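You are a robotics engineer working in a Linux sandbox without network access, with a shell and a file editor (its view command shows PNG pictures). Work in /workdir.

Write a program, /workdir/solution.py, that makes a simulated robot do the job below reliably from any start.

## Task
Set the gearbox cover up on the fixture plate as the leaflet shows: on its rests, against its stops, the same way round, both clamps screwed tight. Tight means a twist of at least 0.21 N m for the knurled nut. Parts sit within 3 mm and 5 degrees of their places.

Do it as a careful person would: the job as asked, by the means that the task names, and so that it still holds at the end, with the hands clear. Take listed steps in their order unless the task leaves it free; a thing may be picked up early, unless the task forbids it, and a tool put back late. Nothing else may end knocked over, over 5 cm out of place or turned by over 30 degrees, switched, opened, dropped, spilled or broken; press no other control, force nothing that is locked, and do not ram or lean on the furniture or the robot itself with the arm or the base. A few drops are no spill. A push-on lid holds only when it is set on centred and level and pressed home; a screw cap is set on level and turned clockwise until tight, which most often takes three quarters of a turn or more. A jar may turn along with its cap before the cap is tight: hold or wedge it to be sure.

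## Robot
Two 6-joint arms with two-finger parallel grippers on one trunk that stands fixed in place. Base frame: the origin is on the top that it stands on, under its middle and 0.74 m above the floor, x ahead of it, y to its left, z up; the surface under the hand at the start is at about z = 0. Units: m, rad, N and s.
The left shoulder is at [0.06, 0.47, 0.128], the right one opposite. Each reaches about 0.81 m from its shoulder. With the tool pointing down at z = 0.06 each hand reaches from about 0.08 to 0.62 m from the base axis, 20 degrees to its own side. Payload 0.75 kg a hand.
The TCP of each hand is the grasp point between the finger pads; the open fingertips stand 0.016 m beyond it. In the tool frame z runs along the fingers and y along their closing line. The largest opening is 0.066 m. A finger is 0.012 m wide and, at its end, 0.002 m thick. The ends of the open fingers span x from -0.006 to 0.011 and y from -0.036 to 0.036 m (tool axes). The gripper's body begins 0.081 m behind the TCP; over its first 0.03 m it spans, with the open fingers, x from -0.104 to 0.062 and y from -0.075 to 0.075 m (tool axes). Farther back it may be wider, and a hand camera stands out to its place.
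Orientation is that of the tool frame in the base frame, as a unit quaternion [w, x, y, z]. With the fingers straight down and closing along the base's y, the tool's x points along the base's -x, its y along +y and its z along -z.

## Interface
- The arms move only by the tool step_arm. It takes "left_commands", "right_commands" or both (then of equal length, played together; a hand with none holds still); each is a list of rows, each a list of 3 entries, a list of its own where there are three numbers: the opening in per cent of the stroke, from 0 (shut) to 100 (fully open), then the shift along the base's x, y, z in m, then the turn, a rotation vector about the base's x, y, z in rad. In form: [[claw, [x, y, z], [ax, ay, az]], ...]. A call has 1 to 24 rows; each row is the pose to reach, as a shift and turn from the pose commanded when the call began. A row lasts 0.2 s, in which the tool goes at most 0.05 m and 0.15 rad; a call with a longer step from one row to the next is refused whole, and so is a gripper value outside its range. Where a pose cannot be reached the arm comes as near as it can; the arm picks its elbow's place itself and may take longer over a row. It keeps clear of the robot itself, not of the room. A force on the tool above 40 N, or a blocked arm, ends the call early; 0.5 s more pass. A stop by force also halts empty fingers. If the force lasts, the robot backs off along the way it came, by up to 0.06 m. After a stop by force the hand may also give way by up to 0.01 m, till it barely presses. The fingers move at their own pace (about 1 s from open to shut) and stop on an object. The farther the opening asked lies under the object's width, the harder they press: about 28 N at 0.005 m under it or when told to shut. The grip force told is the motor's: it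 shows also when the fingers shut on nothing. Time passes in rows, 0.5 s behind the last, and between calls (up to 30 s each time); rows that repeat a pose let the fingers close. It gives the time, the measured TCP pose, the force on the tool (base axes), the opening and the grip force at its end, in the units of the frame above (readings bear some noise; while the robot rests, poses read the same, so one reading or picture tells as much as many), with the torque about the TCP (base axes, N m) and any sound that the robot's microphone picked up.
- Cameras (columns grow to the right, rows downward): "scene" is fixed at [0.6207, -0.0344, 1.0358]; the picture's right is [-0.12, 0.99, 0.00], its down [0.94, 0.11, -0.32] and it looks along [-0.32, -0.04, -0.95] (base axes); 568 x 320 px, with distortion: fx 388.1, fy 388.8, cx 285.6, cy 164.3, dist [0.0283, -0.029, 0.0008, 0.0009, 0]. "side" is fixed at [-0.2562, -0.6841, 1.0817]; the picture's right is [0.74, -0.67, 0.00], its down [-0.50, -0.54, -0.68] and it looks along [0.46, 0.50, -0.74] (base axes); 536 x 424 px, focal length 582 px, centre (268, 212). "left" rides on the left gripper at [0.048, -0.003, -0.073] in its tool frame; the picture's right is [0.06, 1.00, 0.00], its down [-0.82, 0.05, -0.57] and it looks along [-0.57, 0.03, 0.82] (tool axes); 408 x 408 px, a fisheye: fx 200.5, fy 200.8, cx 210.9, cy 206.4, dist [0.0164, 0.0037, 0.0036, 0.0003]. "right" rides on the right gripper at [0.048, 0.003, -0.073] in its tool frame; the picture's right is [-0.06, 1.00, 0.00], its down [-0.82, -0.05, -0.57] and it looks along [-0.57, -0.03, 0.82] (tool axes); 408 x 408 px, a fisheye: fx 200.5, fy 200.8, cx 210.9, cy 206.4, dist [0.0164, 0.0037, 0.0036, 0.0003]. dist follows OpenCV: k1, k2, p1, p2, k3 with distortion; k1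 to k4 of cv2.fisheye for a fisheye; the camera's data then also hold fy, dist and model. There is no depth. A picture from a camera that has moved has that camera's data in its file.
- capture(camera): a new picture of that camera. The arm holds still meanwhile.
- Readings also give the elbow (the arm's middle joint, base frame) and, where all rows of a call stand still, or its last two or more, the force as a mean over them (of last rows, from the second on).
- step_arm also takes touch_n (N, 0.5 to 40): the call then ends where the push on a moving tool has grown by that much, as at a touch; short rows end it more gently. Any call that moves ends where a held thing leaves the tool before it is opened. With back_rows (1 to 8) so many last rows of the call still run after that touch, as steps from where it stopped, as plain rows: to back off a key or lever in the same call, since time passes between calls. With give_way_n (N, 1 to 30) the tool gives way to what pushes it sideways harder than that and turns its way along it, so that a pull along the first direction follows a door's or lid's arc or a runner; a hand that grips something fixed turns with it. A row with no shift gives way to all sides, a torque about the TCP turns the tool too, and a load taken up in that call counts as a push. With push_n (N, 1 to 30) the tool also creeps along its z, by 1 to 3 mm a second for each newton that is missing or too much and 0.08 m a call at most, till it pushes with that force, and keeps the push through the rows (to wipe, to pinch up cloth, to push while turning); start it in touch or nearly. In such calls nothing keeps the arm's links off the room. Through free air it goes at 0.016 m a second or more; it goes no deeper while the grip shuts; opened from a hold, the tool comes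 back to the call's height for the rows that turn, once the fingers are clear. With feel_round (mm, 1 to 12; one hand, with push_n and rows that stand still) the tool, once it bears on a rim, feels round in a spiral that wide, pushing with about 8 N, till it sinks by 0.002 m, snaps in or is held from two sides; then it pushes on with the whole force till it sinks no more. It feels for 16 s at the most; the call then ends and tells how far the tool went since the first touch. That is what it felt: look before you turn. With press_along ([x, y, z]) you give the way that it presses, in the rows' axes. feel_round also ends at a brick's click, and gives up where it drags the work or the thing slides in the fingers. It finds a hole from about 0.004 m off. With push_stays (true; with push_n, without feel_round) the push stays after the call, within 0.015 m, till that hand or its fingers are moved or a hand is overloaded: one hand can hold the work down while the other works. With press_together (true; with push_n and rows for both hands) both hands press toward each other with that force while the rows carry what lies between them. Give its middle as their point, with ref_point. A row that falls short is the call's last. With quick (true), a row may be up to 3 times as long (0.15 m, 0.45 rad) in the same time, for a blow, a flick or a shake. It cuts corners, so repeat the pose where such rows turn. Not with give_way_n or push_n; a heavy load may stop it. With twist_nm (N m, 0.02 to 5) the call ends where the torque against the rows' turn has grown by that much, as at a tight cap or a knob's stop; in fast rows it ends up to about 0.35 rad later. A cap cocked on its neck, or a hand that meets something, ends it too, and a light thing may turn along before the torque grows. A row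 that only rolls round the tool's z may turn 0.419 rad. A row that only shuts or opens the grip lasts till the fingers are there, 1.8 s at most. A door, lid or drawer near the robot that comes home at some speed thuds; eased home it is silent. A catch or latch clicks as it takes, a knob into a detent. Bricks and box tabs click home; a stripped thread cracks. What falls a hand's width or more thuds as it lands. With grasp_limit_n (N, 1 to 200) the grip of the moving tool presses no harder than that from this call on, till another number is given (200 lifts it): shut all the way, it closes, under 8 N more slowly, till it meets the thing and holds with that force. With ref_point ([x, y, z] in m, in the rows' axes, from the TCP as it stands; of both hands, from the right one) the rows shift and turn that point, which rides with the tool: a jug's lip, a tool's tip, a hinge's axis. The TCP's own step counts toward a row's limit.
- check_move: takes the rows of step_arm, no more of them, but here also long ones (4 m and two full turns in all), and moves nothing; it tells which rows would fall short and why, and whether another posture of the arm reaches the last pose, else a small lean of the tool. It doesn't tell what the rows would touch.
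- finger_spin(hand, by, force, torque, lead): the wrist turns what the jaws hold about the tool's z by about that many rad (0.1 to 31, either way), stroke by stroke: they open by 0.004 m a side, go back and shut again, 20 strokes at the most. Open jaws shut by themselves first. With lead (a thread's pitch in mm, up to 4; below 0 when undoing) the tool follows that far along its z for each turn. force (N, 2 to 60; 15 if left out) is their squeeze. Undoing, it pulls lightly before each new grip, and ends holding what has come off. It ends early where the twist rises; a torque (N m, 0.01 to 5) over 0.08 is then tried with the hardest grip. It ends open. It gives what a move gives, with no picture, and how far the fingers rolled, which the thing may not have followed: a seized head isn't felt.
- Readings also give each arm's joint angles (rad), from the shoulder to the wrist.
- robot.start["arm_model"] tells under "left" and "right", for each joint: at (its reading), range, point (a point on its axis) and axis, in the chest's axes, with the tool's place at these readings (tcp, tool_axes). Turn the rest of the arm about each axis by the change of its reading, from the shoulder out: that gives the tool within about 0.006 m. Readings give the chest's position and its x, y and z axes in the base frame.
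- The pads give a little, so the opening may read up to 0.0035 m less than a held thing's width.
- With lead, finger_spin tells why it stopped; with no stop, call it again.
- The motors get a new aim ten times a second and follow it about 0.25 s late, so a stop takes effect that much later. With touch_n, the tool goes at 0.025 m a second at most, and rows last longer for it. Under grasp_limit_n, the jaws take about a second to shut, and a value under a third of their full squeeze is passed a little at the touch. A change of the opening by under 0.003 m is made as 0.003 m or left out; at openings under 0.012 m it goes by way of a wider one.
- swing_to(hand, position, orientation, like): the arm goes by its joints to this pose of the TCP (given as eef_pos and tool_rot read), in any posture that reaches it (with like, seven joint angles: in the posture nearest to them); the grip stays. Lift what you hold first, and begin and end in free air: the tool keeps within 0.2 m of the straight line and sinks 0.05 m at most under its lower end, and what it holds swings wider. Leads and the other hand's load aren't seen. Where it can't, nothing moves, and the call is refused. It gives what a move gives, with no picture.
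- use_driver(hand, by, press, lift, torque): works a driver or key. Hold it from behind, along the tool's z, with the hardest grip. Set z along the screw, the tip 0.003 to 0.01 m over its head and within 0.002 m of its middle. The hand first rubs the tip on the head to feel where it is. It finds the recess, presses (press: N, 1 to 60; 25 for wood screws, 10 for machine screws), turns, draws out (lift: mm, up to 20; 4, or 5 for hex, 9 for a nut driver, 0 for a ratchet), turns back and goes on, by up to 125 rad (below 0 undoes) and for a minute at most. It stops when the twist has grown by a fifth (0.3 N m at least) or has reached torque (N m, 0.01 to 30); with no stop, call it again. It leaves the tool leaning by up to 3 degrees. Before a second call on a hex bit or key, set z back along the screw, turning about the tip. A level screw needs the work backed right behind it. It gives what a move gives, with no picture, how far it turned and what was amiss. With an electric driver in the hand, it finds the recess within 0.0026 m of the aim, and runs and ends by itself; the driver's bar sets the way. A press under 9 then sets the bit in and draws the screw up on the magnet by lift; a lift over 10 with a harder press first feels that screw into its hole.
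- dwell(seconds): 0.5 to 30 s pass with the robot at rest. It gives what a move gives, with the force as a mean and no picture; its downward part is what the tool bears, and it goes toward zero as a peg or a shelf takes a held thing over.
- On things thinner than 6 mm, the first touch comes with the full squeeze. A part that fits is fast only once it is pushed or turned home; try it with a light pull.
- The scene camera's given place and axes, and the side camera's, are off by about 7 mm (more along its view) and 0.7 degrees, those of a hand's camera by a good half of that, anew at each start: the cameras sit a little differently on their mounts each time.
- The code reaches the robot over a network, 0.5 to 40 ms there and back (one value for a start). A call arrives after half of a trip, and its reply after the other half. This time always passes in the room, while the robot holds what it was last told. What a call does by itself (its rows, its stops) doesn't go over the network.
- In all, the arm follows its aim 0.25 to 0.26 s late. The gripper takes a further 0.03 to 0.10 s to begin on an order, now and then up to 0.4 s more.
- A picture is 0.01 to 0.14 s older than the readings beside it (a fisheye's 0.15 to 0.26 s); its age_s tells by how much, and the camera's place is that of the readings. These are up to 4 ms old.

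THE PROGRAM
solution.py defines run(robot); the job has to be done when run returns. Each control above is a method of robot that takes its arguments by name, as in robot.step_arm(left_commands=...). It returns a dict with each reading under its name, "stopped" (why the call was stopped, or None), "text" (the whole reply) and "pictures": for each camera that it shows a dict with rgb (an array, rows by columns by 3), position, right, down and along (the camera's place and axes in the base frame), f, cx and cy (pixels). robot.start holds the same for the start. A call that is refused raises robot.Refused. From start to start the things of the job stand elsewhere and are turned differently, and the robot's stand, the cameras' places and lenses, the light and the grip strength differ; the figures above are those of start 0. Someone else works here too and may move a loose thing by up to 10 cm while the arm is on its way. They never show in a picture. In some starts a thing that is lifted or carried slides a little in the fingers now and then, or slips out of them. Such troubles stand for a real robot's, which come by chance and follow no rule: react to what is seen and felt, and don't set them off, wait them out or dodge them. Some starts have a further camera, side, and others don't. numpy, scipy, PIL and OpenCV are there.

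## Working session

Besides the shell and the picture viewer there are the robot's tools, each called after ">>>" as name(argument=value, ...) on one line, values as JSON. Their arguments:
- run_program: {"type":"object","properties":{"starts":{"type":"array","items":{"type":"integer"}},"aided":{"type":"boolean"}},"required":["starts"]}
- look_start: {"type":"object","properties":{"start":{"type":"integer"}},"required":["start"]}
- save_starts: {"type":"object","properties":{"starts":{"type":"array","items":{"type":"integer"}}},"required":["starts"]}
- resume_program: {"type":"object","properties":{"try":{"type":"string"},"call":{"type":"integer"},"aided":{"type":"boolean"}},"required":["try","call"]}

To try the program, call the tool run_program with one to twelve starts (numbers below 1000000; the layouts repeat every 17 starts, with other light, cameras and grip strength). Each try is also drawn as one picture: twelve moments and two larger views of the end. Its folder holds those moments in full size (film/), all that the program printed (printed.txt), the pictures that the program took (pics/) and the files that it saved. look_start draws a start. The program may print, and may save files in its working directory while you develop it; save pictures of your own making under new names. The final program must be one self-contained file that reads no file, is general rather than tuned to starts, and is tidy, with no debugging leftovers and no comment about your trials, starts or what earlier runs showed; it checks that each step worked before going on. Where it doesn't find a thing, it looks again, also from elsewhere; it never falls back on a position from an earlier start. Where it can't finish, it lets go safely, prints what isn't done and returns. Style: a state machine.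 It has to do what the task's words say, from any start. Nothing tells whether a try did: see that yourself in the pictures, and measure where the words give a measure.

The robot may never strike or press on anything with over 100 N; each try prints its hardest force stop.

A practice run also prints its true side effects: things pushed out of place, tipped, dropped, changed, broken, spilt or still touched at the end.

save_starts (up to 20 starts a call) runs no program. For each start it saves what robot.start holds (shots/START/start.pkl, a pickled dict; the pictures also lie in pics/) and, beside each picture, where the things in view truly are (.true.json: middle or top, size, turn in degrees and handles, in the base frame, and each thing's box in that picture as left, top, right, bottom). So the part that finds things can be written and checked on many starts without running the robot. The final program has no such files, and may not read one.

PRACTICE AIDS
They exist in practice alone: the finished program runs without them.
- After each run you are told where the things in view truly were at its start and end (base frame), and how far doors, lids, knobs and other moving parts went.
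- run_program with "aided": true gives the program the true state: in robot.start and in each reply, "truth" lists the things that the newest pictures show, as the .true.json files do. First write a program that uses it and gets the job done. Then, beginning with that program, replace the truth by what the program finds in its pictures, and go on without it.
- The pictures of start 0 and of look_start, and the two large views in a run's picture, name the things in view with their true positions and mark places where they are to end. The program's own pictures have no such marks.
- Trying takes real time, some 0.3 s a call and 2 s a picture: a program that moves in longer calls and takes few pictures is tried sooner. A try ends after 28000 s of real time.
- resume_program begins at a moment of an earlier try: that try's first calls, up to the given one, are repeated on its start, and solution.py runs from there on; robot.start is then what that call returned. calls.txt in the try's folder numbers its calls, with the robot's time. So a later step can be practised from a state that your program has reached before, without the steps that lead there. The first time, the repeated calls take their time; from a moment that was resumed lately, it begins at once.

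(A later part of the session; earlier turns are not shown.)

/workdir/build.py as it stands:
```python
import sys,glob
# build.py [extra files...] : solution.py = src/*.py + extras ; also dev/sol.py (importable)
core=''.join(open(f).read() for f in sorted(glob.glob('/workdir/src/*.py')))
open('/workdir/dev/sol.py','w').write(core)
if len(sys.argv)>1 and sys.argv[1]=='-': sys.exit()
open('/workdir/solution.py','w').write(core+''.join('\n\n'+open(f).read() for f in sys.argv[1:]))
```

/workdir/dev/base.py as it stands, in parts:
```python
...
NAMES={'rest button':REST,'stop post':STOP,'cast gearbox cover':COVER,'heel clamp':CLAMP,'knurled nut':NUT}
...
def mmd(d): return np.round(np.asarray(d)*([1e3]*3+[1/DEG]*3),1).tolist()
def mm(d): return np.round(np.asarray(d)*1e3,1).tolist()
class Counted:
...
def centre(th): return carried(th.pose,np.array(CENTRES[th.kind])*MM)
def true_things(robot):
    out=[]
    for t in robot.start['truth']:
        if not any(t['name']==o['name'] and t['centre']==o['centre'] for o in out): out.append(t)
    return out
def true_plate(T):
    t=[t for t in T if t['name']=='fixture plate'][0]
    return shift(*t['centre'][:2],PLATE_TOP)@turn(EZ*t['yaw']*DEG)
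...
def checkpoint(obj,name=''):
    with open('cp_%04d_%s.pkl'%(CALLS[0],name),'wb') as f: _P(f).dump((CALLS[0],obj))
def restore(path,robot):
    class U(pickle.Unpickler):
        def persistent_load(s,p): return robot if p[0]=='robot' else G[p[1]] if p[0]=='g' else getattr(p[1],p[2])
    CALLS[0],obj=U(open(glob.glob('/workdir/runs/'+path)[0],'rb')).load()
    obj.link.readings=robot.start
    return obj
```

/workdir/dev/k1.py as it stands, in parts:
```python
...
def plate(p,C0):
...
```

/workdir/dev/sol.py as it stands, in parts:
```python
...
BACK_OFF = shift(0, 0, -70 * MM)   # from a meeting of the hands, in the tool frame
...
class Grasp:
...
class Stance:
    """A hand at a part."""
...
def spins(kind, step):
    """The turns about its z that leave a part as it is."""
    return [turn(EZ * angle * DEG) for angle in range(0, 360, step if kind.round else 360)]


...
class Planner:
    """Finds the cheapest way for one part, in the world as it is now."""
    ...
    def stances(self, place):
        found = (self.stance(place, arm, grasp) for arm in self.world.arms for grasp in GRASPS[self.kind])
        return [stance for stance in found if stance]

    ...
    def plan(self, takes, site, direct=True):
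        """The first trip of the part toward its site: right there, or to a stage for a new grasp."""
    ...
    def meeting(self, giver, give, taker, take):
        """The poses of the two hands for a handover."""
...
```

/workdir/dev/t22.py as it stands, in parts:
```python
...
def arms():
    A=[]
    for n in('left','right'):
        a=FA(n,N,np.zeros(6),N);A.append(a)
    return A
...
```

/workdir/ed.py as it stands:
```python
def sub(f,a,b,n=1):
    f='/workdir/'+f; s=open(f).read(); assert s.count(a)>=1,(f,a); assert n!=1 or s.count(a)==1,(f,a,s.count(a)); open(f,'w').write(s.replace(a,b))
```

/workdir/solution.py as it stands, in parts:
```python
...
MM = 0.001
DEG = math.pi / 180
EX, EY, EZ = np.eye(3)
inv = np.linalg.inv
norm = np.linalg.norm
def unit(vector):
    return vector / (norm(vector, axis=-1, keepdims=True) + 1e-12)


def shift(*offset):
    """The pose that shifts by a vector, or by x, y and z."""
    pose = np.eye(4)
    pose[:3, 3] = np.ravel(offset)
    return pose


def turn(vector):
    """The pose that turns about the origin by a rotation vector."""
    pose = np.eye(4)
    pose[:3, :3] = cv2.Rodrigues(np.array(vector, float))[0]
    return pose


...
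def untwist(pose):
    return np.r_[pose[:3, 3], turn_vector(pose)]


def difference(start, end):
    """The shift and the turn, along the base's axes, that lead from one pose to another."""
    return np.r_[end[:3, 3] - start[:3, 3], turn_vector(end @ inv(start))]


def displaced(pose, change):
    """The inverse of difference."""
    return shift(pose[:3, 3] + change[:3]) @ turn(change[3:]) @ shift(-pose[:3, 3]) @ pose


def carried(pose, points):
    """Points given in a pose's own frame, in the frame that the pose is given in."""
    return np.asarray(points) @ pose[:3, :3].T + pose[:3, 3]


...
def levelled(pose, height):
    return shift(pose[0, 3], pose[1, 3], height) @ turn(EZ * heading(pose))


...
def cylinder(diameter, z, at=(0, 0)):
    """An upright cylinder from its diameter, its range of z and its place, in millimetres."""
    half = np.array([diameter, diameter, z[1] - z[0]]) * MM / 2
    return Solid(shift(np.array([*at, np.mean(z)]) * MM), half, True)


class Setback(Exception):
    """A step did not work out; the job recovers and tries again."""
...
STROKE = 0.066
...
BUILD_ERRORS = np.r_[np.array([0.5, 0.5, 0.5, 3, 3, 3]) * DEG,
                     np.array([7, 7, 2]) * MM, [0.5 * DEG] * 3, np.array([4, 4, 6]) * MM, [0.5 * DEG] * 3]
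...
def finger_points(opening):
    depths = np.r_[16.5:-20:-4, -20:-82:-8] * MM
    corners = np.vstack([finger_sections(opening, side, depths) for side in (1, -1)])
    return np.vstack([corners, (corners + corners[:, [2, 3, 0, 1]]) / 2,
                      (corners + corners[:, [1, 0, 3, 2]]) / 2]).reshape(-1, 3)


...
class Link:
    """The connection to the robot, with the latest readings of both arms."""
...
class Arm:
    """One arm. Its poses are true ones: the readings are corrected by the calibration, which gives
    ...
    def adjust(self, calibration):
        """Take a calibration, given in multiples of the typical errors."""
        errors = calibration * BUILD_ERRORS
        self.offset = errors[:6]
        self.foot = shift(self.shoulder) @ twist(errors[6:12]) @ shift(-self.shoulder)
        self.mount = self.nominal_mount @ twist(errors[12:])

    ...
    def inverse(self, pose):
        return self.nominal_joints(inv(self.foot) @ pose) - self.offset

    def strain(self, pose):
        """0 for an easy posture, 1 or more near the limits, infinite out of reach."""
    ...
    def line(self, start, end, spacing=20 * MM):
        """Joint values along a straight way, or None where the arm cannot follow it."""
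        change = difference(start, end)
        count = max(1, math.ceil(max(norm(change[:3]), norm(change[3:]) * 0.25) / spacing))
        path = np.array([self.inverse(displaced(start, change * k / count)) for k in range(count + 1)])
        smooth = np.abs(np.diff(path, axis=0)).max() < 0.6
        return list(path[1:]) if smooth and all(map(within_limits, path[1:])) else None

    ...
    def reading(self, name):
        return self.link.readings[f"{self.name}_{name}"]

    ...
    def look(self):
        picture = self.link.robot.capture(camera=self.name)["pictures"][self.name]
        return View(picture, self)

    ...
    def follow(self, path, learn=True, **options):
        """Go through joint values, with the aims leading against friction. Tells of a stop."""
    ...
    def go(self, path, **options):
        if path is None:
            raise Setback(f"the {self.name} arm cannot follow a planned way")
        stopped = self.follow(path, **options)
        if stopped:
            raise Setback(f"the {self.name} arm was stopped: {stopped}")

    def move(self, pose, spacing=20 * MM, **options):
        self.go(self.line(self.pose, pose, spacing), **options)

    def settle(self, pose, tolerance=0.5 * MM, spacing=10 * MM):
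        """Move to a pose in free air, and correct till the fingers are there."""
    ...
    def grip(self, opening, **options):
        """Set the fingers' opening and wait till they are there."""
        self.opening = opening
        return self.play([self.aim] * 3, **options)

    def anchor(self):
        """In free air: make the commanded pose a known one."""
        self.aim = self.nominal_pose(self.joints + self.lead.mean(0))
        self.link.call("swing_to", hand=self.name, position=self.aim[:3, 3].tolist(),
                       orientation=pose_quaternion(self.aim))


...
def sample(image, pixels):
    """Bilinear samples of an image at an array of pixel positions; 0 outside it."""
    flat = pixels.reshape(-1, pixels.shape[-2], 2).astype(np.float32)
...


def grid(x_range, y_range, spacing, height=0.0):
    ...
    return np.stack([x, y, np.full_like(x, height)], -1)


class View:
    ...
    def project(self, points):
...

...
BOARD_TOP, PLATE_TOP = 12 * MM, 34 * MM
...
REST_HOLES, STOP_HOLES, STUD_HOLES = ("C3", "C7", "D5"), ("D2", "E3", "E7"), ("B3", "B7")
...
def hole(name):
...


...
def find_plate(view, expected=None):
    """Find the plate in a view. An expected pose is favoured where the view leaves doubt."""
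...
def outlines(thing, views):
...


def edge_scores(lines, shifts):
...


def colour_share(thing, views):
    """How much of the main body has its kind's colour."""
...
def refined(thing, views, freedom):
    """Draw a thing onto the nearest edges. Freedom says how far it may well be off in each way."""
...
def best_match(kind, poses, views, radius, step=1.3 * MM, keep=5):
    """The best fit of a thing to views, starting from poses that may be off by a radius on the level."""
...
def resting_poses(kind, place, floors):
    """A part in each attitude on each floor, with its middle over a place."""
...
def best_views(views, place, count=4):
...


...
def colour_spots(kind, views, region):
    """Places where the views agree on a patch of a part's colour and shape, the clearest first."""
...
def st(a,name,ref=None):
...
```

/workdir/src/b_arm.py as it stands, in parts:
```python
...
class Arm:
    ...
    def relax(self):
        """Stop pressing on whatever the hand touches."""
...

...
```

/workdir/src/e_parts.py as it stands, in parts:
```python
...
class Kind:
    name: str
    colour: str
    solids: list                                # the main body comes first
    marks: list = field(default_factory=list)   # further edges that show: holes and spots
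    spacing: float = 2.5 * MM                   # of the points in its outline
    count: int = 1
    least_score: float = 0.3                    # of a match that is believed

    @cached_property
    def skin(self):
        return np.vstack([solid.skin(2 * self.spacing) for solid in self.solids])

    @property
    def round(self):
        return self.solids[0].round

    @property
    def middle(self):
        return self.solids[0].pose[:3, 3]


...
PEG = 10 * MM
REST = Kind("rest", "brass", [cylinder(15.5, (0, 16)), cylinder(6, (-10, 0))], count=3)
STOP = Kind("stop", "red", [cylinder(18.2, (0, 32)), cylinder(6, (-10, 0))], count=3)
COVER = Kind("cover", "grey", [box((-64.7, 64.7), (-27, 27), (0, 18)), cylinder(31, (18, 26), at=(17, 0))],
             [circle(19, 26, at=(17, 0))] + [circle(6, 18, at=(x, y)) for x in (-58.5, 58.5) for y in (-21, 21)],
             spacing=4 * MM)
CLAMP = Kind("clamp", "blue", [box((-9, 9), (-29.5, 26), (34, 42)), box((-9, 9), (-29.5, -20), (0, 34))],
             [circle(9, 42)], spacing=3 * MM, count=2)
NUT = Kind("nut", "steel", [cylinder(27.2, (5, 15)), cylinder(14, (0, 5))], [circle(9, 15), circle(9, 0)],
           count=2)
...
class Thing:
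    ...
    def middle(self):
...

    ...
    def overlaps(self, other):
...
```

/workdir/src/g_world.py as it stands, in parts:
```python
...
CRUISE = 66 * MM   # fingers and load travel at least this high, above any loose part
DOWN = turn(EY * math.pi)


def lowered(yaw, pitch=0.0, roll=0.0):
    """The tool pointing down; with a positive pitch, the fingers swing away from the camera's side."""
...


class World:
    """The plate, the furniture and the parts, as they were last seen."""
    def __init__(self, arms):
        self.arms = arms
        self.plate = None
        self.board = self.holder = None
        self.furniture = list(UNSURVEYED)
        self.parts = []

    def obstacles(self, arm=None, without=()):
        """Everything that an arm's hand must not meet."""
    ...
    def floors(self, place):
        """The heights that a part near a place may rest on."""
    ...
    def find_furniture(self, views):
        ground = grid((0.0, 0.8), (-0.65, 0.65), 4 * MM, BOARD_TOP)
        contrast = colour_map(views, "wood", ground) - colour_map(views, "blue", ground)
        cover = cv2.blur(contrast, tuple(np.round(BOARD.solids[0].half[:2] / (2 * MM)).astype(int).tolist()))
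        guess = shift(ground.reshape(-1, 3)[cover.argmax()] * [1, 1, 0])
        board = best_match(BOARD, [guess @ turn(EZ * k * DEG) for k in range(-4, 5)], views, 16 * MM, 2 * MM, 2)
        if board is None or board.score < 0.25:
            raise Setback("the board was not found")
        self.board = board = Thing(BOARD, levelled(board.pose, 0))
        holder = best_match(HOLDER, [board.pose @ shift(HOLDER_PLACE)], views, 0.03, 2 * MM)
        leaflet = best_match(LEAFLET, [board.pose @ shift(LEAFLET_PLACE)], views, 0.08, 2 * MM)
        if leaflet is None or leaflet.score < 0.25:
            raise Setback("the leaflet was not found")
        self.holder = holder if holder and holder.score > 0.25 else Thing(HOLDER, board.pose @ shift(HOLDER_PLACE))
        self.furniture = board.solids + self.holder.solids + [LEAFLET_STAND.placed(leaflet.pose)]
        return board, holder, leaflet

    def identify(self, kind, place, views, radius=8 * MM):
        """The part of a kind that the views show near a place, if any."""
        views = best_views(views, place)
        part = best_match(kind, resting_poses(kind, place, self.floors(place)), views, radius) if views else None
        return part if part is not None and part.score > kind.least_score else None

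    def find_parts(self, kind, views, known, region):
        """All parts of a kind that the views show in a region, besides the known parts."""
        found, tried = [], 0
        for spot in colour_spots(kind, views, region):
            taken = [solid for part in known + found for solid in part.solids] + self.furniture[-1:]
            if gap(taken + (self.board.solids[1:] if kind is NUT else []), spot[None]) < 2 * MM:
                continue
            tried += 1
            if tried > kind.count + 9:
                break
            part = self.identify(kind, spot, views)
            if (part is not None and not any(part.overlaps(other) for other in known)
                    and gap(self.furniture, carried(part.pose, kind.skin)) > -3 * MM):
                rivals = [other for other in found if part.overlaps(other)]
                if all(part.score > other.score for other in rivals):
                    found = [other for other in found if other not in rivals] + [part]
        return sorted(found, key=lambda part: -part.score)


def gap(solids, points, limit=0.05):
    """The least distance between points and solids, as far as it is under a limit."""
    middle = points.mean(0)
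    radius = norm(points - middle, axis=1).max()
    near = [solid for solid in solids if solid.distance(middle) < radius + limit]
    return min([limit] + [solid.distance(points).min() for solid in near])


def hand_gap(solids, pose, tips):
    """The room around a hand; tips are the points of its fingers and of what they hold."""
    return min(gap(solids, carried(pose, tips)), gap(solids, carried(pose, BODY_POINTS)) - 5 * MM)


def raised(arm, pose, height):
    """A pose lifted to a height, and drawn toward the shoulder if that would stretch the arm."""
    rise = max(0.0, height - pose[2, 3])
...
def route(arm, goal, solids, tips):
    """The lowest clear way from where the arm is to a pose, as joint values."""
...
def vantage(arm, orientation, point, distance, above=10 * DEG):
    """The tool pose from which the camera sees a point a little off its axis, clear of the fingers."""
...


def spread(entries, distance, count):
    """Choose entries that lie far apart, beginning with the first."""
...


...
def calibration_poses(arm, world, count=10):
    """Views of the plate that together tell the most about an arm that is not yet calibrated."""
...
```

```bash
cd /workdir; python - <<'EOF'
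from ed import sub
sub('src/e_parts.py','''    least_score: float = 0.3                    # of a match that is believed
''','''    entry: float = 0.0                          # how high over its seat it meets what guides it there
''')
sub('src/e_parts.py','''cylinder(6, (-10, 0))], count=3)
STOP''','''cylinder(6, (-10, 0))], count=3, entry=PEG)
STOP''')
sub('src/e_parts.py','''cylinder(6, (-10, 0))], count=3)
COVER''','''cylinder(6, (-10, 0))], count=3, entry=PEG)
COVER''')
sub('src/e_parts.py','''             spacing=4 * MM)''','''             spacing=4 * MM, entry=45 * MM)''')
sub('src/e_parts.py','''spacing=3 * MM, count=2)''','''spacing=3 * MM, count=2, entry=27 * MM)''')
sub('src/e_parts.py','''           count=2)
''','''           count=2, entry=19 * MM)
PART_KINDS = (COVER, CLAMP, STOP, REST, NUT)   # the easiest to recognise come first
''')
s=open('src/g_world.py').read()
i=s.index('    def identify('); j=s.index('def gap(')
s=s[:i]+'''    def identify(self, kind, place, views, radius=8 * MM):
        """The part of a kind that the views show near a place, if any."""
        views = best_views(views, place)
        part = best_match(kind, resting_poses(kind, place, self.floors(place)), views, radius) if views else None
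        if part is None or part.score < LEAST_SCORE or gap(self.furniture, carried(part.pose, kind.skin)) < -4 * MM:
            return None
        part.score -= 0.15 * sum(part.overlaps(other) for other in self.refuted if other.kind is kind)
        return part

    def find_parts(self, kind, views, known, region):
        """All parts of a kind that the views show in a region, besides the known parts."""
        found, tried = [], 0
        for spot in colour_spots(kind, views, region):
            taken = [solid for part in known + found for solid in part.solids] + self.furniture[-1:]
            if gap(taken + (self.board.solids[1:] if kind is NUT else []), spot[None]) < 2 * MM:
                continue
            tried += 1
            if tried > kind.count + 9:
                break
            part = self.identify(kind, spot, views)
            if part is not None and not any(part.overlaps(other) for other in known):
                rivals = [other for other in found if part.overlaps(other)]
                if all(part.score > other.score for other in rivals):
                    found = [other for other in found if other not in rivals] + [part]
        return found

    def gone(self, part, views):
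        """Whether views with a clear sight of a part's place show that it is no longer there."""
        others = [solid for other in self.parts if other is not part for solid in other.solids]
        clear = [view for view in best_views(views, part.middle)
                 if gap(others, np.linspace(part.middle, view.pose[:3, 3], 40)) > 4 * MM]
        return len(clear) > 0 and colour_share(part, clear) < 0.12

    def update(self, views, region):
        """Bring the loose parts in a region (ranges of x and y) up to date with some views."""
        def inside(part):
            return all(low < value < high for value, (low, high) in zip(part.middle, region))

        self.loose = [part for part in self.loose if not (inside(part) and self.gone(part, views))]
        known = self.fitted + [part for part in self.loose if not inside(part)]
        for kind in PART_KINDS:
            wanted = kind.count - sum(part.kind is kind for part in self.fitted)
            found = self.find_parts(kind, views, known, region) if wanted else []
            old = [part for part in self.loose if part.kind is kind and not any(map(part.overlaps, found))]
            best = sorted(found + old, key=lambda part: -part.score)[:wanted]
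            self.loose = [part for part in self.loose if part.kind is not kind] + best
            known += [part for part in best if part.score > SURE_SCORE]


'''+s[j:]
s=s.replace('''        self.parts = []

''','''        self.loose, self.fitted = [], []
        self.refuted = []   # supposed parts that a close look did not confirm

    @property
    def parts(self):
        return self.loose + self.fitted

''').replace('''DOWN = turn(EY * math.pi)
''','''LEAST_SCORE, SURE_SCORE = 0.3, 0.43   # of a match that is worth a close look, and of one that is believed
DOWN = turn(EY * math.pi)
''').replace("        return board, holder, leaflet\n","")
open('src/g_world.py','w').write(s)
EOF
cat > src/i_job.py <<'EOF'
# ----------------------------------------------------------------------------------------------
# The job
# ----------------------------------------------------------------------------------------------

WORK_AREA = ((0.08, 0.72), (-0.6, 0.52))
SURVEY_POINTS = {"left": [(0.25, 0.3), (0.42, 0.33), (0.53, 0.22), (0.46, 0.08), (0.33, 0.17), (0.25, 0.05)],
                 "right": [(0.27, -0.28), (0.31, -0.45), (0.48, -0.42), (0.48, -0.22), (0.45, -0.05), (0.28, -0.12)]}
SURVEY_YAWS = np.array([-50, 60, 0, -20, 110, -100]) * DEG
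REST_HEIGHT, CLAMP_HEIGHT = 16 * MM, 42 * MM
COVER_SEAT = np.array([-0.5, 0.5]) * MM     # the cover's middle on the plate when it touches the stops
COVER_CLEARANCE = np.array([3.0, -3.5]) * MM   # from there to where it is let down
THREAD_PITCH, NUT_TORQUE = 1.25, 0.35
IN_HAND = np.r_[2.5 * MM, 0.3 * MM, 1.0 * MM, 0.3 * DEG, 3 * DEG, 0.3 * DEG]   # freedom, in the tool's axes
NEARBY = np.r_[2 * MM, 2 * MM, 0.5 * MM, 1.5 * DEG, 1.5 * DEG, 1.5 * DEG]
MOST_SETBACKS = 30


class State(Enum):
    CALIBRATE = auto()
    SURVEY = auto()
    CHOOSE = auto()
    INSPECT = auto()
    PICK = auto()
    CARRY = auto()
    HAND_OVER = auto()
    PUT = auto()
    TIGHTEN = auto()
    CHECK = auto()
    RECOVER = auto()
    FINISH = auto()
    DONE = auto()


@dataclass(eq=False)
class Site(Thing):
    """A place of the leaflet, and the part that is fitted there."""
    name: str = ""
    part: Thing = None


@dataclass
class Load:
    """A part in a hand."""
    arm: Arm
    kind: Kind
    grasp: Grasp
    failures: int = 0

    @property
    def held(self):
        return abs(self.arm.width - self.grasp.width + 1.5 * MM) < 3.5 * MM

    @property
    def part(self):
        return Thing(self.kind, self.arm.pose @ inv(self.grasp.pose))


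def leaflet_sites(plate):
    """The sites in the order in which the leaflet fills them."""
    def at_holes(kind, names, height=0.0):
        return [Site(kind, plate @ shift(hole(name) + height * EZ), name=f"{kind.name} at {name}") for name in names]

    return (at_holes(REST, REST_HOLES) + at_holes(STOP, STOP_HOLES)
            + [Site(COVER, plate @ shift(*COVER_SEAT, REST_HEIGHT), name="cover")]
            + at_holes(CLAMP, STUD_HOLES) + at_holes(NUT, STUD_HOLES, CLAMP_HEIGHT))


def centred(part, tool):
    """A part as shutting fingers leave it: midway between them and square to them."""
    local = inv(tool) @ part.pose @ shift(part.kind.middle)
    if part.kind.round:
        swing = np.cross(local[:3, 2], unit(local[:3, 2] * [1, 0, 1]))
    else:
        across = local[:3, np.argmax(np.abs(local[1, :3]))]
        swing = np.cross(across * np.sign(across[1]), EY)
    return tool @ displaced(local, np.r_[0, -local[1, 3] * (abs(local[1, 3]) < 6 * MM), 0, swing]) @ shift(-part.kind.middle)


class Job:
    """The state machine. Each state is the method of that name, which returns the next state."""

    def __init__(self, robot):
        self.link = Link(robot)
        self.arms = [Arm(self.link, "left"), Arm(self.link, "right")]
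        self.world = World(self.arms)
        self.sites = []
        self.site = self.part = self.way = self.load = None
        self.surveys = self.setbacks = 0
        self.state = State.CALIBRATE

    def run(self):
        while self.state is not State.DONE:
            self.step()

    def step(self):
        try:
            self.state = getattr(self, self.state.name.lower())()
        except Setback as setback:
            print(f"{self.state.name}: {setback}")
            self.setbacks += 1
            if self.state is State.FINISH:
                self.state = State.DONE
            else:
                self.state = State.RECOVER if self.setbacks < MOST_SETBACKS else State.FINISH

    # Moving and looking

    def tips(self, arm):
        """The points of an arm's fingers and of its load, in the tool frame."""
        if self.load is None or self.load.arm is not arm:
            return finger_points(arm.opening)
        load = self.load
        return np.vstack([finger_points(load.grasp.width), carried(inv(load.grasp.pose), load.kind.skin)])

    def travel(self, arm, goal):
        arm.go(route(arm, goal, self.world.obstacles(arm), self.tips(arm)))

    def park(self, arm):
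        goal = shift(0.24, arm.side * 0.36, 0.2) @ lowered(-arm.side * 0.5)
        if norm(arm.pose[:3, 3] - goal[:3, 3]) > 0.03:
            self.travel(arm, goal)

    def take_turn(self, arm):
        """Get the other arm out of this one's way."""
        self.park(self.arms[self.arms[0] is arm])

    def vantages(self, arm, point, distance):
        """Tool poses for a look at a point, with the cost of each."""
        solids, found = self.world.obstacles(arm), []
        for yaw, pitch in itertools.product(np.arange(-180, 180, 20) * DEG, (0, -15 * DEG, 15 * DEG)):
            pose = vantage(arm, lowered(yaw, pitch), point, distance)
            if arm.strain(pose) < 1.2 and hand_gap(solids, pose, finger_points(STROKE)) > 12 * MM:
                found.append((arm.strain(pose) + abs(pitch), pose))
        return found

    def look_round(self, arm, point, count):
        """Close views of a point from several sides."""
        arm.opening = STROKE
        for distance in (0.14, 0.17, 0.21, 0.26):
            found = self.vantages(arm, point, distance)
            if len(found) >= 4:
                break
        found.sort(key=lambda entry: entry[0] + 0.3 * norm(difference(arm.pose, entry[1])[3:]))
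        chosen = spread(found, lambda one, other: min(1.4, norm(one[1][:3, 0] - other[1][:3, 0])) - one[0], count)
        views = []
        for _, pose in chosen:
            self.travel(arm, pose)
            views.append(arm.look())
        return views

    def measure_load(self):
        """Check that the load is still held, and find how it sits in the fingers now."""
        load = self.load
        if not load.held:
            raise Setback(f"the {load.kind.name} is no longer in the fingers")
        view, part = load.arm.look(), load.part
        axes = view.tool[:3, :3]
        slides = grid((-8 * MM, 8.1 * MM), (-4 * MM, 12.1 * MM), MM).reshape(-1, 3)[:, [0, 2, 1]]
        lines = outlines(part, [view])
        if lines:
            scores = edge_scores(lines, slides @ axes.T) - 12 * norm(slides, axis=1)
            guess = Thing(load.kind, shift(axes @ slides[scores.argmax()]) @ part.pose)
            fits = [refined(start, [view], IN_HAND, axes) for start in (part, guess)]
            seen = fits[fits[1].score > fits[0].score + 0.05]
            if seen.score > 0.15:
                load.grasp = Grasp(inv(seen.pose) @ view.tool, load.grasp.width)

    def lift(self, arm, height):
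        arm.move(shift(EZ * height) @ arm.pose, 6 * MM)

    def shut_on(self, arm, part, grasp, tool):
        """Bring open fingers round a part and shut them. Returns the load."""
        arm.settle(tool, 0.8 * MM, 6 * MM)
        arm.grip(0.0)
        load = Load(arm, part.kind, Grasp(inv(centred(part, arm.pose)) @ arm.pose, grasp.width))
        if not load.held:
            arm.grip(min(STROKE, max(arm.width, grasp.width) + 10 * MM))
            raise Setback(f"the fingers missed the {part.kind.name}")
        return load

    # States

    def calibrate(self):
        world, sightings = self.world, []
        for arm in self.arms:
            arm.anchor()
            arm.adjust(np.zeros(len(BUILD_ERRORS)))
        world.plate = self.first_sight()
        for arm in self.arms[::-1]:
            self.take_turn(arm)
            tints = []
            for pose in calibration_poses(arm, world):
                self.travel(arm, pose)
                view = arm.look()
                seen = find_plate(view, world.plate)
                if seen:
                    sightings.append((arm, view, seen.pose))
                    tints.append(sample(view.tint, view.project(carried(seen.pose, seen.holes + 9 * MM * EX))))
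            if len(tints) < 6:
                raise Setback(f"the {arm.name} camera saw the plate too seldom")
            arm.cast += np.median(np.vstack(tints), axis=0)
        world.plate, misfits = calibrate(self.arms, sightings, world.plate)
        if np.median(misfits) > 3:
            raise Setback("the views of the plate do not agree")
        self.sites = leaflet_sites(world.plate)
        return State.SURVEY

    def first_sight(self):
        """The plate's rough pose, from the first view that shows it."""
        arm = self.arms[1]
        for point in (None, (0.33, -0.07), (0.3, -0.2), (0.4, -0.1), (0.28, 0.05)):
            found = self.vantages(arm, np.array([*point, PLATE_TOP]), 0.3) if point else []
            if found:
                self.take_turn(arm)
                self.travel(arm, min(found, key=lambda entry: entry[0] + abs(arm.inverse(entry[1])[5]))[1])
            seen = find_plate(arm.look())
            if seen:
                return levelled(seen.pose, PLATE_TOP)
        raise Setback("the plate was not found")

    def survey(self):
        views, swing = [], 2.4 * self.surveys
        for arm in sorted(self.arms, key=lambda arm: abs(arm.pose[1, 3])):
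            self.take_turn(arm)
            arm.opening = STROKE
            for point, yaw in zip(SURVEY_POINTS[arm.name], SURVEY_YAWS):
                aside = min(self.surveys, 3) * 0.02 * np.array([math.cos(swing), math.sin(swing), 0])
                wanted = lowered(arm.side * yaw + swing)[:3, 0]
                found = self.vantages(arm, np.array([*point, 0]) + aside, 0.23 if self.world.board else 0.26)
                if found:
                    self.travel(arm, min(found, key=lambda entry: entry[0] + 2 * norm(entry[1][:3, 0] - wanted))[1])
                    views.append(arm.look())
        self.surveys += 1
        if self.world.board is None:
            self.world.find_furniture(views)
        self.world.update(views, WORK_AREA)
        return State.CHOOSE

    def choose(self):
        """Choose the next site of the leaflet, and the part that gets there most easily."""
        self.site = next((site for site in self.sites if site.part is None), None)
        if self.site is None:
            return State.FINISH
        options = []
        for part in self.world.loose:
            if part.kind is self.site.kind:
                planner = Planner(self.world, part)
                way = planner.plan(planner.stances(part), self.site)
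                options.append(((way.cost if way else 50) - 3 * part.score - 5 * part.confirmed, part, way))
        if not options:
            raise Setback(f"no {self.site.kind.name} is in sight")
        _, self.part, self.way = min(options, key=lambda option: option[0])
        return State.PICK if self.part.confirmed and self.way else State.INSPECT

    def inspect(self):
        """Look at the chosen part and at its neighbours from close by."""
        world, part = self.world, self.part
        nearest = min(self.arms, key=lambda arm: norm(arm.shoulder - part.middle))
        arm = self.way.take.arm if self.way else nearest
        self.take_turn(arm)
        views = self.look_round(arm, part.middle, 3)
        world.loose.remove(part)
        seen = world.identify(part.kind, part.middle, views, 10 * MM)
        if seen and seen.score > SURE_SCORE:
            world.loose.append(seen)
        else:
            world.refuted.append(part)
        world.update(views, [(value - 0.12, value + 0.12) for value in part.middle[:2]])
        near = [other for other in world.loose if other.kind is part.kind and other.overlaps(part)]
        if not near or near[0].score < SURE_SCORE:
            return State.CHOOSE
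        self.part, planner = near[0], Planner(world, near[0])
        self.part.confirmed = True
        self.way = planner.plan(planner.stances(self.part), self.site)
        if self.way is None:
            raise Setback(f"no hand can take the {part.kind.name} as it lies")
        return State.PICK

    def pick(self):
        part, take = self.part, self.way.take
        arm, solids = take.arm, self.world.obstacles()
        self.take_turn(arm)
        hovers = [shift(EZ * height * MM) @ take.tool for height in (30, 40, 50, 65, 80)]
        arm.opening = STROKE
        self.travel(arm, next((pose for pose in hovers if hand_gap(solids, pose, finger_points(STROKE)) > 8 * MM),
                              hovers[-1]))
        part.confirmed = False
        seen = refined(part, [arm.look()], NEARBY)
        if seen.score < 0.6 * SURE_SCORE or norm(seen.middle - part.middle) > 3 * MM:
            return State.INSPECT
        arm.opening = take.opening
        tool = shift(seen.middle - part.middle) @ take.tool if part.kind.round else seen.pose @ take.grasp.pose
        arm.grip(take.opening)
        arm.settle(shift(EZ * 22 * MM) @ tool, 1.2 * MM)
        self.load = self.shut_on(arm, seen, take.grasp, tool)
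        self.world.loose.remove(part)
        self.lift(arm, 22 * MM)
        return State.CARRY

    def carry(self):
        """With a part in the hand: plan the rest of its way."""
        self.measure_load()
        load = self.load
        take = Stance(load.arm, load.grasp, load.arm.pose, 0.0, 0.0)
        self.way = Planner(self.world, load.part).plan([take], self.site, direct=load.failures < 2)
        if self.way is None:
            raise Setback(f"there is no way for the {load.kind.name} in the hand")
        return State.PUT if self.way.put.arm is load.arm else State.HAND_OVER

    def hand_over(self):
        load, giver, taker, grasp = self.load, self.load.arm, self.way.put.arm, self.way.put.grasp
        here, there = Planner(self.world, load.part).meeting(giver, load.grasp, taker, grasp)
        taker.opening = STROKE
        self.travel(taker, there @ BACK_OFF)
        self.travel(giver, here)
        self.measure_load()
        relative = min((spin @ grasp.pose for spin in spins(load.kind, 1)),
                       key=lambda pose: norm(difference(load.part.pose @ pose, there)[3:]))
        taker.settle(load.part.pose @ relative @ shift(0, 0, -28 * MM), 1.2 * MM)
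        seen = refined(load.part, [taker.look(), giver.look()], NEARBY)
        if not load.held:
            raise Setback(f"the {load.kind.name} is no longer in the fingers")
        taker.grip(grasp.width + 12 * MM)
        self.load = self.shut_on(taker, seen, grasp, seen.pose @ relative)
        giver.grip(load.grasp.width + 10 * MM)
        giver.move(giver.pose @ BACK_OFF, 8 * MM)
        self.park(giver)
        return State.CARRY

    def put(self):
        load, target, put = self.load, self.way.target, self.way.put
        arm, fitting = load.arm, target is self.site
        self.take_turn(arm)
        entry = load.kind.entry if fitting or load.kind in (REST, STOP) else 0.0
        place = put.tool @ inv(put.grasp.pose)
        if fitting and load.kind is COVER:
            place = place @ shift(*COVER_CLEARANCE, 0)
        self.travel(arm, shift(EZ * (entry + 16 * MM)) @ place @ load.grasp.pose)
        self.measure_load()
        seat = place @ load.grasp.pose
        load.failures += 1
        arm.settle(shift(EZ * (entry + 3 * MM)) @ seat)
        if fitting and load.kind is NUT:
            self.lower(arm, seat, entry - 5 * MM)
            return State.TIGHTEN
        if entry:
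            self.thread_in(arm, seat, entry)
        if abs(self.lower(arm, seat, -4 * MM)) > 3.5 * MM:
            raise Setback(f"the {load.kind.name} does not go down to its seat")
        if fitting and load.kind is COVER:
            self.push_home(arm, target.pose @ load.grasp.pose)
        self.part = Thing(load.kind, target.pose)
        self.let_go(put.opening)
        return State.CHECK

    def lower(self, arm, seat, height):
        """Aim at a height over a seat; returns the height that the hand gets to."""
        stopped = arm.follow(arm.line(arm.pose, shift(EZ * height) @ seat, 2 * MM) or [], learn=False)
        if stopped or not self.load.held:
            raise Setback(f"putting the {self.load.kind.name} down was cut short: {stopped or 'it slipped'}")
        return arm.pose[2, 3] - seat[2, 3]

    def thread_in(self, arm, seat, entry):
        """Lower the load past its entry, trying places around where it bears on the rim."""
        for k in range(14):
            aside = 1.1 * MM * math.sqrt(k) * np.array([math.cos(2.4 * k), math.sin(2.4 * k), 0])
            if k:
                arm.settle(shift(aside + EZ * (entry + 3 * MM)) @ seat, 0.7 * MM)
            if self.lower(arm, shift(aside) @ seat, entry - 7 * MM) < entry - 3.5 * MM:
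                return
        raise Setback(f"the {self.load.kind.name} does not find its way in")

    def push_home(self, arm, seat):
        """Slide the cover against the two long-side stops and then against the end stop."""
        beyond = -2.5 * MM * np.sign(COVER_CLEARANCE)
        for offset in ((COVER_CLEARANCE[0], beyond[1]), beyond):
            self.lower(arm, shift(self.world.plate[:3, :2] @ offset) @ seat, -1 * MM)

    def let_go(self, opening):
        arm = self.load.arm
        arm.relax()
        arm.grip(opening)
        self.load = None
        self.world.loose.append(self.part)
        self.lift(arm, 30 * MM)

    def tighten(self):
        raise NotImplementedError

    def check(self):
        """See whether the part stands where it was put."""
        arm, target = self.way.put.arm, self.way.target
        arm.grip(STROKE if hand_gap(self.world.obstacles(), arm.pose, finger_points(STROKE)) > 4 * MM else arm.opening)
        seen = refined(self.part, [arm.look()], NEARBY * 2)
        if not self.in_place(seen, target):
            seen = refined(self.part, self.look_round(arm, target.middle, 2), NEARBY * 2)
        if not self.in_place(seen, target):
            raise Setback(f"the {seen.kind.name} is not where it was put")
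        self.world.loose.remove(self.part)
        if target is self.site:
            self.site.part = seen
            self.world.fitted.append(seen)
        else:
            seen.confirmed = True
            self.world.loose.append(seen)
        return State.CHOOSE

    @staticmethod
    def in_place(seen, target):
        turned = seen.tilt if seen.kind.round else norm(difference(seen.pose, target.pose)[3:])
        return seen.score > SURE_SCORE and norm(seen.middle - target.middle) < 2.5 * MM and turned < 4 * DEG

    def recover(self):
        raise NotImplementedError

    def finish(self):
        for arm in self.arms:
            self.park(arm)
        for site in self.sites:
            if site.part is None:
                print(f"Not done: {site.name}")
        return State.DONE


def run(robot):
    Job(robot).run()
EOF
cat > dev/j.py <<'EOF'
# ---- dev runner ----
RESUME=None; UNTIL=None; VERBOSE=1
def say(*a):
    with open('log.txt','a') as f: print(*a,file=f)
def terr(job,th):
    if not TRUTH or not hasattr(job,'frame'): return ''
    T=[t for t in TRUTH if NAMES.get(t['name']) is th.kind]
    if not T: return '?'
    c=carried(inv(job.frame),centre(th)); t=min(T,key=lambda t:norm(c-t['centre']))
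    return 'err%s t%.0f/%d'%(mm(c-t['centre']),th.tilt/DEG,t['tilt'])
def brief(p): return '%s(%d,%d,%d t%.0f s%.2f)'%(p.kind.name,*(p.middle*1e3),p.tilt/DEG,p.score)
def wrap(cls,name,after):
    f=getattr(cls,name)
    def g(self,*a,**k):
        n=CALLS[0]; r=f(self,*a,**k); m=after(self,r,*a,**k)
        if m is not None: say('    #%d+%d'%(n,CALLS[0]-n),name,m)
        return r
    setattr(cls,name,g)
wrap(Arm,'settle',lambda s,r,*a,**k:mmd(r))
wrap(Arm,'grip',lambda s,r,o,**k:'%s %.0f -> %.1f %s'%(s.name,o*1e3,s.width*1e3,r or ''))
wrap(Job,'lower',lambda s,r,arm,seat,h:'aim %.0f at %s F %s'%(h*1e3,mmd(difference(seat,arm.pose)),arm.reading('contact_force')))
_ml=Job.measure_load
def _measure(s):
    g=s.load.grasp.pose; _ml(s); m=shift(s.load.kind.middle)
    say('    #%d in hand'%CALLS[0],mm((inv(s.load.grasp.pose)@m)[:3,3]),'change',mmd(difference(inv(g)@m,inv(s.load.grasp.pose)@m)),terr(s,s.load.part))
Job.measure_load=_measure
_ip=Job.in_place
def _inp(seen,target):
    r=_ip(seen,target); say('    #%d in place'%CALLS[0],r,'%.2f'%seen.score,mm(seen.middle-target.middle),'tilt %.1f'%(seen.tilt/DEG),'' if seen.kind.round else 'yaw %.1f'%(difference(target.pose,seen.pose)[5]/DEG)); return r
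Job.in_place=staticmethod(_inp)
def run(robot):
    robot=Counted(robot)
    if RESUME:
        job=restore(RESUME,robot); job.state=State[job.state]
    else: job=Job(robot)
    while job.state is not State.DONE:
        state=job.state; job.state=state.name; checkpoint(job,state.name); job.state=state; TAG[0]=state.name
        if UNTIL and UNTIL(job): break
        n=CALLS[0]; t=time.process_time(); sb=job.setbacks; job.step(); m=''
        if state is State.CALIBRATE and 'truth' in robot.start and robot.start['truth']:
            job.frame=job.world.plate@inv(true_plate(true_things(robot))); m=mmd(untwist(job.frame))
        if state is State.SURVEY: m=' '.join(map(brief,job.world.loose))
        if state in(State.CHOOSE,State.INSPECT,State.CARRY) and job.site and job.part:
            w=job.way; d=lambda st:st.arm.name[0].upper()+'%.0f'%(st.grasp.slant/DEG)
            m='%s <- %s %s'%(job.site.name,brief(job.part),w and '%s>%s %s %.1f'%(d(w.take),d(w.put),'site' if w.target is job.site else 'stage%s'%mm(w.target.middle),w.cost))+(' '+terr(job,job.part) if state is State.INSPECT else '')
        say('#%d %s%s %.0fs cpu t=%.0f'%(n,state.name,' SETBACK' if job.setbacks>sb else '',time.process_time()-t,job.link.readings['clock']),m)
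EOF
cat > mk.sh <<'EOF'
#!/bin/bash
# mk.sh [python lines...] : dev build with options
cd /workdir; printf '%s\n' "$@" > dev/opt.py; python build.py dev/base.py dev/j.py dev/opt.py; python -m py_compile solution.py; rm -rf __pycache__/solution*
EOF
chmod +x mk.sh; ./mk.sh "UNTIL=lambda j:j.state in (State.TIGHTEN,State.RECOVER)"
```

```text
(no output)
```

>>> run_program(starts=[7,1], aided=true)

```text
start 7: the program crashed; ended at 232 s after 90 calls; force stops 0; side effects: fixture rest0 is still touched; picture: runs/011_start7/film.png
truly, at the start (base frame, m): fixture plate middle [0.336, -0.098, 0.054], turned -2.0 degrees; rest button middle [0.304, 0.18, 0.025], turned 178.0 degrees; rest button middle [0.277, 0.14, 0.026], turned -90.0 degrees; rest button middle [0.37, 0.235, 0.025], turned 48.0 degrees; stop post middle [0.334, 0.022, 0.033], turned 61.0 degrees; stop post middle [0.41, 0.252, 0.033], turned 25.0 degrees; stop post middle [0.309, 0.213, 0.033], turned 105.0 degrees; cast gearbox cover middle [0.422, 0.14, 0.025], turned 93.0 degrees; heel clamp middle [0.38, -0.28, 0.041], turned -90.0 degrees; heel clamp middle [0.38, -0.36, 0.041], turned -90.0 degrees; knurled nut middle [0.381, -0.425, 0.02], turned 8.0 degrees; knurled nut middle [0.466, -0.351, 0.02], turned 97.0 degrees; measuring fixture kit board middle [0.322, -0.09, 0.012], turned -90.0 degrees; clamp holder middle [0.382, -0.32, 0.036], turned -90.0 degrees; red test lead middle [0.356, 0.315, 0.003]; red banana plug middle [0.202, 0.295, 0.006], turned -90.0 degrees
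truly, at the end (base frame, m): fixture plate middle [0.336, -0.098, 0.054], turned -2.0 degrees; rest button middle [0.304, 0.18, 0.042], turned 178.0 degrees; rest button middle [0.277, 0.14, 0.026], turned -90.0 degrees; rest button middle [0.37, 0.235, 0.025], turned 48.0 degrees; stop post middle [0.334, 0.022, 0.033], turned 61.0 degrees; stop post middle [0.41, 0.252, 0.033], turned 25.0 degrees; stop post middle [0.309, 0.213, 0.033], turned 105.0 degrees; cast gearbox cover middle [0.422, 0.14, 0.025], turned 93.0 degrees; heel clamp middle [0.38, -0.28, 0.041], turned -90.0 degrees; heel clamp middle [0.38, -0.36, 0.041], turned -90.0 degrees; knurled nut middle [0.381, -0.425, 0.02], turned 8.0 degrees; knurled nut middle [0.466, -0.351, 0.02], turned 97.0 degrees; red test lead middle [0.356, 0.315, 0.003]; red banana plug middle [0.202, 0.295, 0.006], turned -90.0 degrees; red banana plug middle [0.202, 0.335, 0.006], turned -90.0 degrees; black banana plug middle [0.202, -0.475, 0.006], turned -90.0 degrees
Traceback (most recent call last):
  File "solution.py", line 1832, in run
    n=CALLS[0]; t=time.process_time(); sb=job.setbacks; job.step(); m=''
                                                        ~~~~~~~~^^
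  File "solution.py", line 1401, in step
    self.state = getattr(self, self.state.name.lower())()
                 ~~~~~~~~~~~~~~~~~~~~~~~~~~~~~~~~~~~~~~^^
  File "solution.py", line 1606, in carry
    self.measure_load()
    ~~~~~~~~~~~~~~~~~^^
  File "solution.py", line 1817, in _measure
    g=s.load.grasp.pose; _ml(s); m=shift(s.load.kind.middle)
                         ~~~^^^
  File "solution.py", line 1468, in measure_load
    seen = fits[fits[1].score > fits[0].score + 0.05]
           ~~~~^^^^^^^^^^^^^^^^^^^^^^^^^^^^^^^^^^^^^^
TypeError: list indices must be integers or slices, not numpy.bool

start 1: the program crashed; ended at 233 s after 91 calls; force stops 0; side effects: fixture rest2 is still touched; picture: runs/011_start1/film.png
truly, at the start (base frame, m): fixture plate middle [0.342, -0.04, 0.054], turned -90.0 degrees; rest button middle [0.378, 0.213, 0.02], turned -22.0 degrees; rest button middle [0.327, 0.19, 0.026], turned -90.0 degrees; rest button middle [0.327, 0.16, 0.025], turned -76.0 degrees; stop post middle [0.457, -0.033, 0.033], turned 34.0 degrees; stop post middle [0.342, 0.233, 0.033], turned 41.0 degrees; stop post middle [0.404, 0.307, 0.033], turned 70.0 degrees; cast gearbox cover middle [0.472, 0.19, 0.025], turned 93.0 degrees; heel clamp middle [0.43, -0.23, 0.041], turned -90.0 degrees; heel clamp middle [0.43, -0.31, 0.041], turned -90.0 degrees; knurled nut middle [0.322, -0.32, 0.02], turned -11.0 degrees; knurled nut middle [0.392, -0.379, 0.02], turned -27.0 degrees; measuring fixture kit board middle [0.372, -0.04, 0.012], turned -90.0 degrees; red banana plug middle [0.252, 0.345, 0.006], turned -90.0 degrees; red banana plug middle [0.252, 0.385, 0.006], turned -90.0 degrees; red test lead middle [0.406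, 0.365, 0.003]
truly, at the end (base frame, m): fixture plate middle [0.342, -0.04, 0.054], turned -90.0 degrees; rest button middle [0.378, 0.213, 0.02], turned -22.0 degrees; rest button middle [0.327, 0.19, 0.026], turned -90.0 degrees; rest button middle [0.328, 0.161, 0.043], turned -76.0 degrees; stop post middle [0.457, -0.033, 0.033], turned 34.0 degrees; stop post middle [0.342, 0.233, 0.033], turned 41.0 degrees; stop post middle [0.404, 0.307, 0.033], turned 70.0 degrees; cast gearbox cover middle [0.472, 0.19, 0.025], turned 93.0 degrees; heel clamp middle [0.43, -0.23, 0.041], turned -90.0 degrees; heel clamp middle [0.43, -0.31, 0.041], turned -90.0 degrees; knurled nut middle [0.322, -0.32, 0.02], turned -11.0 degrees; knurled nut middle [0.392, -0.379, 0.02], turned -27.0 degrees; red banana plug middle [0.252, 0.345, 0.006], turned -90.0 degrees; black banana plug middle [0.252, -0.425, 0.006], turned -90.0 degrees; measuring fixture kit board middle [0.372, -0.04, 0.012], turned -90.0 degrees; black banana plug middle [0.252, -0.465, 0.006], turned -90.0 degrees
Traceback (most recent call last):
  File "solution.py", line 1832, in run
    n=CALLS[0]; t=time.process_time(); sb=job.setbacks; job.step(); m=''
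                                                        ~~~~~~~~^^
  File "solution.py", line 1401, in step
    self.state = getattr(self, self.state.name.lower())()
                 ~~~~~~~~~~~~~~~~~~~~~~~~~~~~~~~~~~~~~~^^
  File "solution.py", line 1606, in carry
    self.measure_load()
    ~~~~~~~~~~~~~~~~~^^
  File "solution.py", line 1817, in _measure
    g=s.load.grasp.pose; _ml(s); m=shift(s.load.kind.middle)
                         ~~~^^^
  File "solution.py", line 1468, in measure_load
    seen = fits[fits[1].score > fits[0].score + 0.05]
           ~~~~^^^^^^^^^^^^^^^^^^^^^^^^^^^^^^^^^^^^^^
TypeError: list indices must be integers or slices, not numpy.bool
```

```bash
cd /workdir; cat runs/011_start7/log.txt runs/011_start1/log.txt; ls runs/011_start7/cp* runs/011_start1/cp*CARRY*; python - <<'EOF'
from ed import sub
sub('src/i_job.py','''            fits = [refined(start, [view], IN_HAND, axes) for start in (part, guess)]
            seen = fits[fits[1].score > fits[0].score + 0.05]
''','''            stayed, slid = (refined(start, [view], IN_HAND, axes) for start in (part, guess))
            seen = slid if slid.score > stayed.score + 0.05 else stayed
''')
EOF
./mk.sh "UNTIL=lambda j:j.state in (State.TIGHTEN,State.RECOVER)" "RESUME='011_start7/cp_*CARRY.pkl'"
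```

```text
#0 CALIBRATE 3s cpu t=102 [-0.8, 0.2, 0.0, 0.0, 0.0, 0.7]
#49 SURVEY 30s cpu t=162 cover(420,145,21 t0 s0.69) clamp(381,-275,58 t0 s0.80) clamp(382,-354,58 t0 s0.71) stop(333,26,38 t0 s0.87) stop(306,217,38 t0 s0.83) stop(407,257,37 t0 s0.80) rest(302,184,30 t0 s0.76) rest(367,240,29 t0 s0.66) rest(200,419,9 t66 s0.32) nut(384,-420,22 t0 s0.62) nut(235,518,12 t32 s0.46)
#74 CHOOSE 0s cpu t=162 rest at C3 <- rest(302,184,30 t0 s0.76) L30>L30 site 1.0
#74 INSPECT 8s cpu t=212 rest at C3 <- rest(302,184,30 t0 s0.80) L30>L30 site 1.0 err[1.0, 0.5, 0.2] t0/0
    #84+1 grip left 30 -> 29.9 
    #85+1 settle [0.4, -0.6, 0.2, -0.1, -0.1, 0.4]
    #86+1 settle [0.0, 0.0, 0.2, -0.2, -0.1, 0.2]
    #87+1 grip left 0 -> 14.5 
#82 PICK 0s cpu t=232 
#0 CALIBRATE 3s cpu t=109 [2.4, 2.3, 0.0, 0.0, 0.0, 0.4]
#51 SURVEY 31s cpu t=164 cover(473,196,20 t0 s0.63) clamp(433,-223,58 t0 s0.74) clamp(433,-304,58 t0 s0.70) stop(343,238,37 t0 s0.81) stop(459,-27,37 t0 s0.65) stop(404,312,38 t0 s0.57) rest(328,165,30 t0 s0.66) rest(376,213,20 t88 s0.53) rest(254,470,9 t67 s0.43) nut(396,-373,21 t0 s0.80) nut(326,-315,21 t0 s0.77)
#75 CHOOSE 2s cpu t=164 rest at C3 <- rest(328,165,30 t0 s0.66) L0>L0 site 0.1
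#75 INSPECT 7s cpu t=214 rest at C3 <- rest(328,164,30 t0 s0.81) L0>L0 site 0.1 err[0.5, 0.3, 0.3] t0/0
    #85+1 grip left 30 -> 30.0 
    #86+1 settle [0.5, 0.8, -0.8, 0.1, -0.0, 0.1]
    #87+1 settle [0.2, 0.6, -0.6, 0.0, -0.1, 0.1]
    #88+1 grip left 0 -> 14.5 
#83 PICK 0s cpu t=233 
runs/011_start1/cp_0090_CARRY.pkl
runs/011_start7/cp_0000_CALIBRATE.pkl
runs/011_start7/cp_0049_SURVEY.pkl
runs/011_start7/cp_0074_CHOOSE.pkl
runs/011_start7/cp_0074_INSPECT.pkl
runs/011_start7/cp_0082_PICK.pkl
runs/011_start7/cp_0089_CARRY.pkl
```

>>> resume_program(try="011_start7", call=89, aided=true)

```text
start 7: the program ran to its end; ended at 358 s after 64 calls; force stops 0; side effects: none; picture: runs/012_start7/film.png
truly, at the start (base frame, m): fixture plate middle [0.336, -0.098, 0.054], turned -2.0 degrees; rest button middle [0.304, 0.18, 0.025], turned 178.0 degrees; rest button middle [0.277, 0.14, 0.026], turned -90.0 degrees; rest button middle [0.37, 0.235, 0.025], turned 48.0 degrees; stop post middle [0.334, 0.022, 0.033], turned 61.0 degrees; stop post middle [0.41, 0.252, 0.033], turned 25.0 degrees; stop post middle [0.309, 0.213, 0.033], turned 105.0 degrees; cast gearbox cover middle [0.422, 0.14, 0.025], turned 93.0 degrees; heel clamp middle [0.38, -0.28, 0.041], turned -90.0 degrees; heel clamp middle [0.38, -0.36, 0.041], turned -90.0 degrees; knurled nut middle [0.381, -0.425, 0.02], turned 8.0 degrees; knurled nut middle [0.466, -0.351, 0.02], turned 97.0 degrees; measuring fixture kit board middle [0.322, -0.09, 0.012], turned -90.0 degrees; clamp holder middle [0.382, -0.32, 0.036], turned -90.0 degrees; red test lead middle [0.356, 0.315, 0.003]; red banana plug middle [0.202, 0.295, 0.006], turned -90.0 degrees
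truly, at the end (base frame, m): fixture plate middle [0.336, -0.098, 0.054], turned -2.0 degrees; rest button middle [0.286, -0.109, 0.037], turned -62.0 degrees; rest button middle [0.277, 0.14, 0.026], turned -90.0 degrees; rest button middle [0.386, -0.112, 0.037], turned -43.0 degrees; stop post middle [0.334, 0.022, 0.033], turned 61.0 degrees; stop post middle [0.41, 0.252, 0.033], turned 25.0 degrees; stop post middle [0.309, 0.213, 0.033], turned 105.0 degrees; cast gearbox cover middle [0.422, 0.14, 0.025], turned 93.0 degrees; heel clamp middle [0.38, -0.28, 0.041], turned -90.0 degrees; heel clamp middle [0.38, -0.36, 0.041], turned -90.0 degrees; knurled nut middle [0.381, -0.425, 0.02], turned 8.0 degrees; knurled nut middle [0.466, -0.351, 0.02], turned 97.0 degrees; yellow banana plug middle [0.202, 0.42, 0.006], turned -90.0 degrees; yellow banana plug middle [0.202, 0.38, 0.006], turned -90.0 degrees; red banana plug middle [0.202, 0.335, 0.006], turned -90.0 degrees; red banana plug middle [0.202, 0.295, 0.006], turned -90.0 degrees
CHOOSE: no rest is in sight
```

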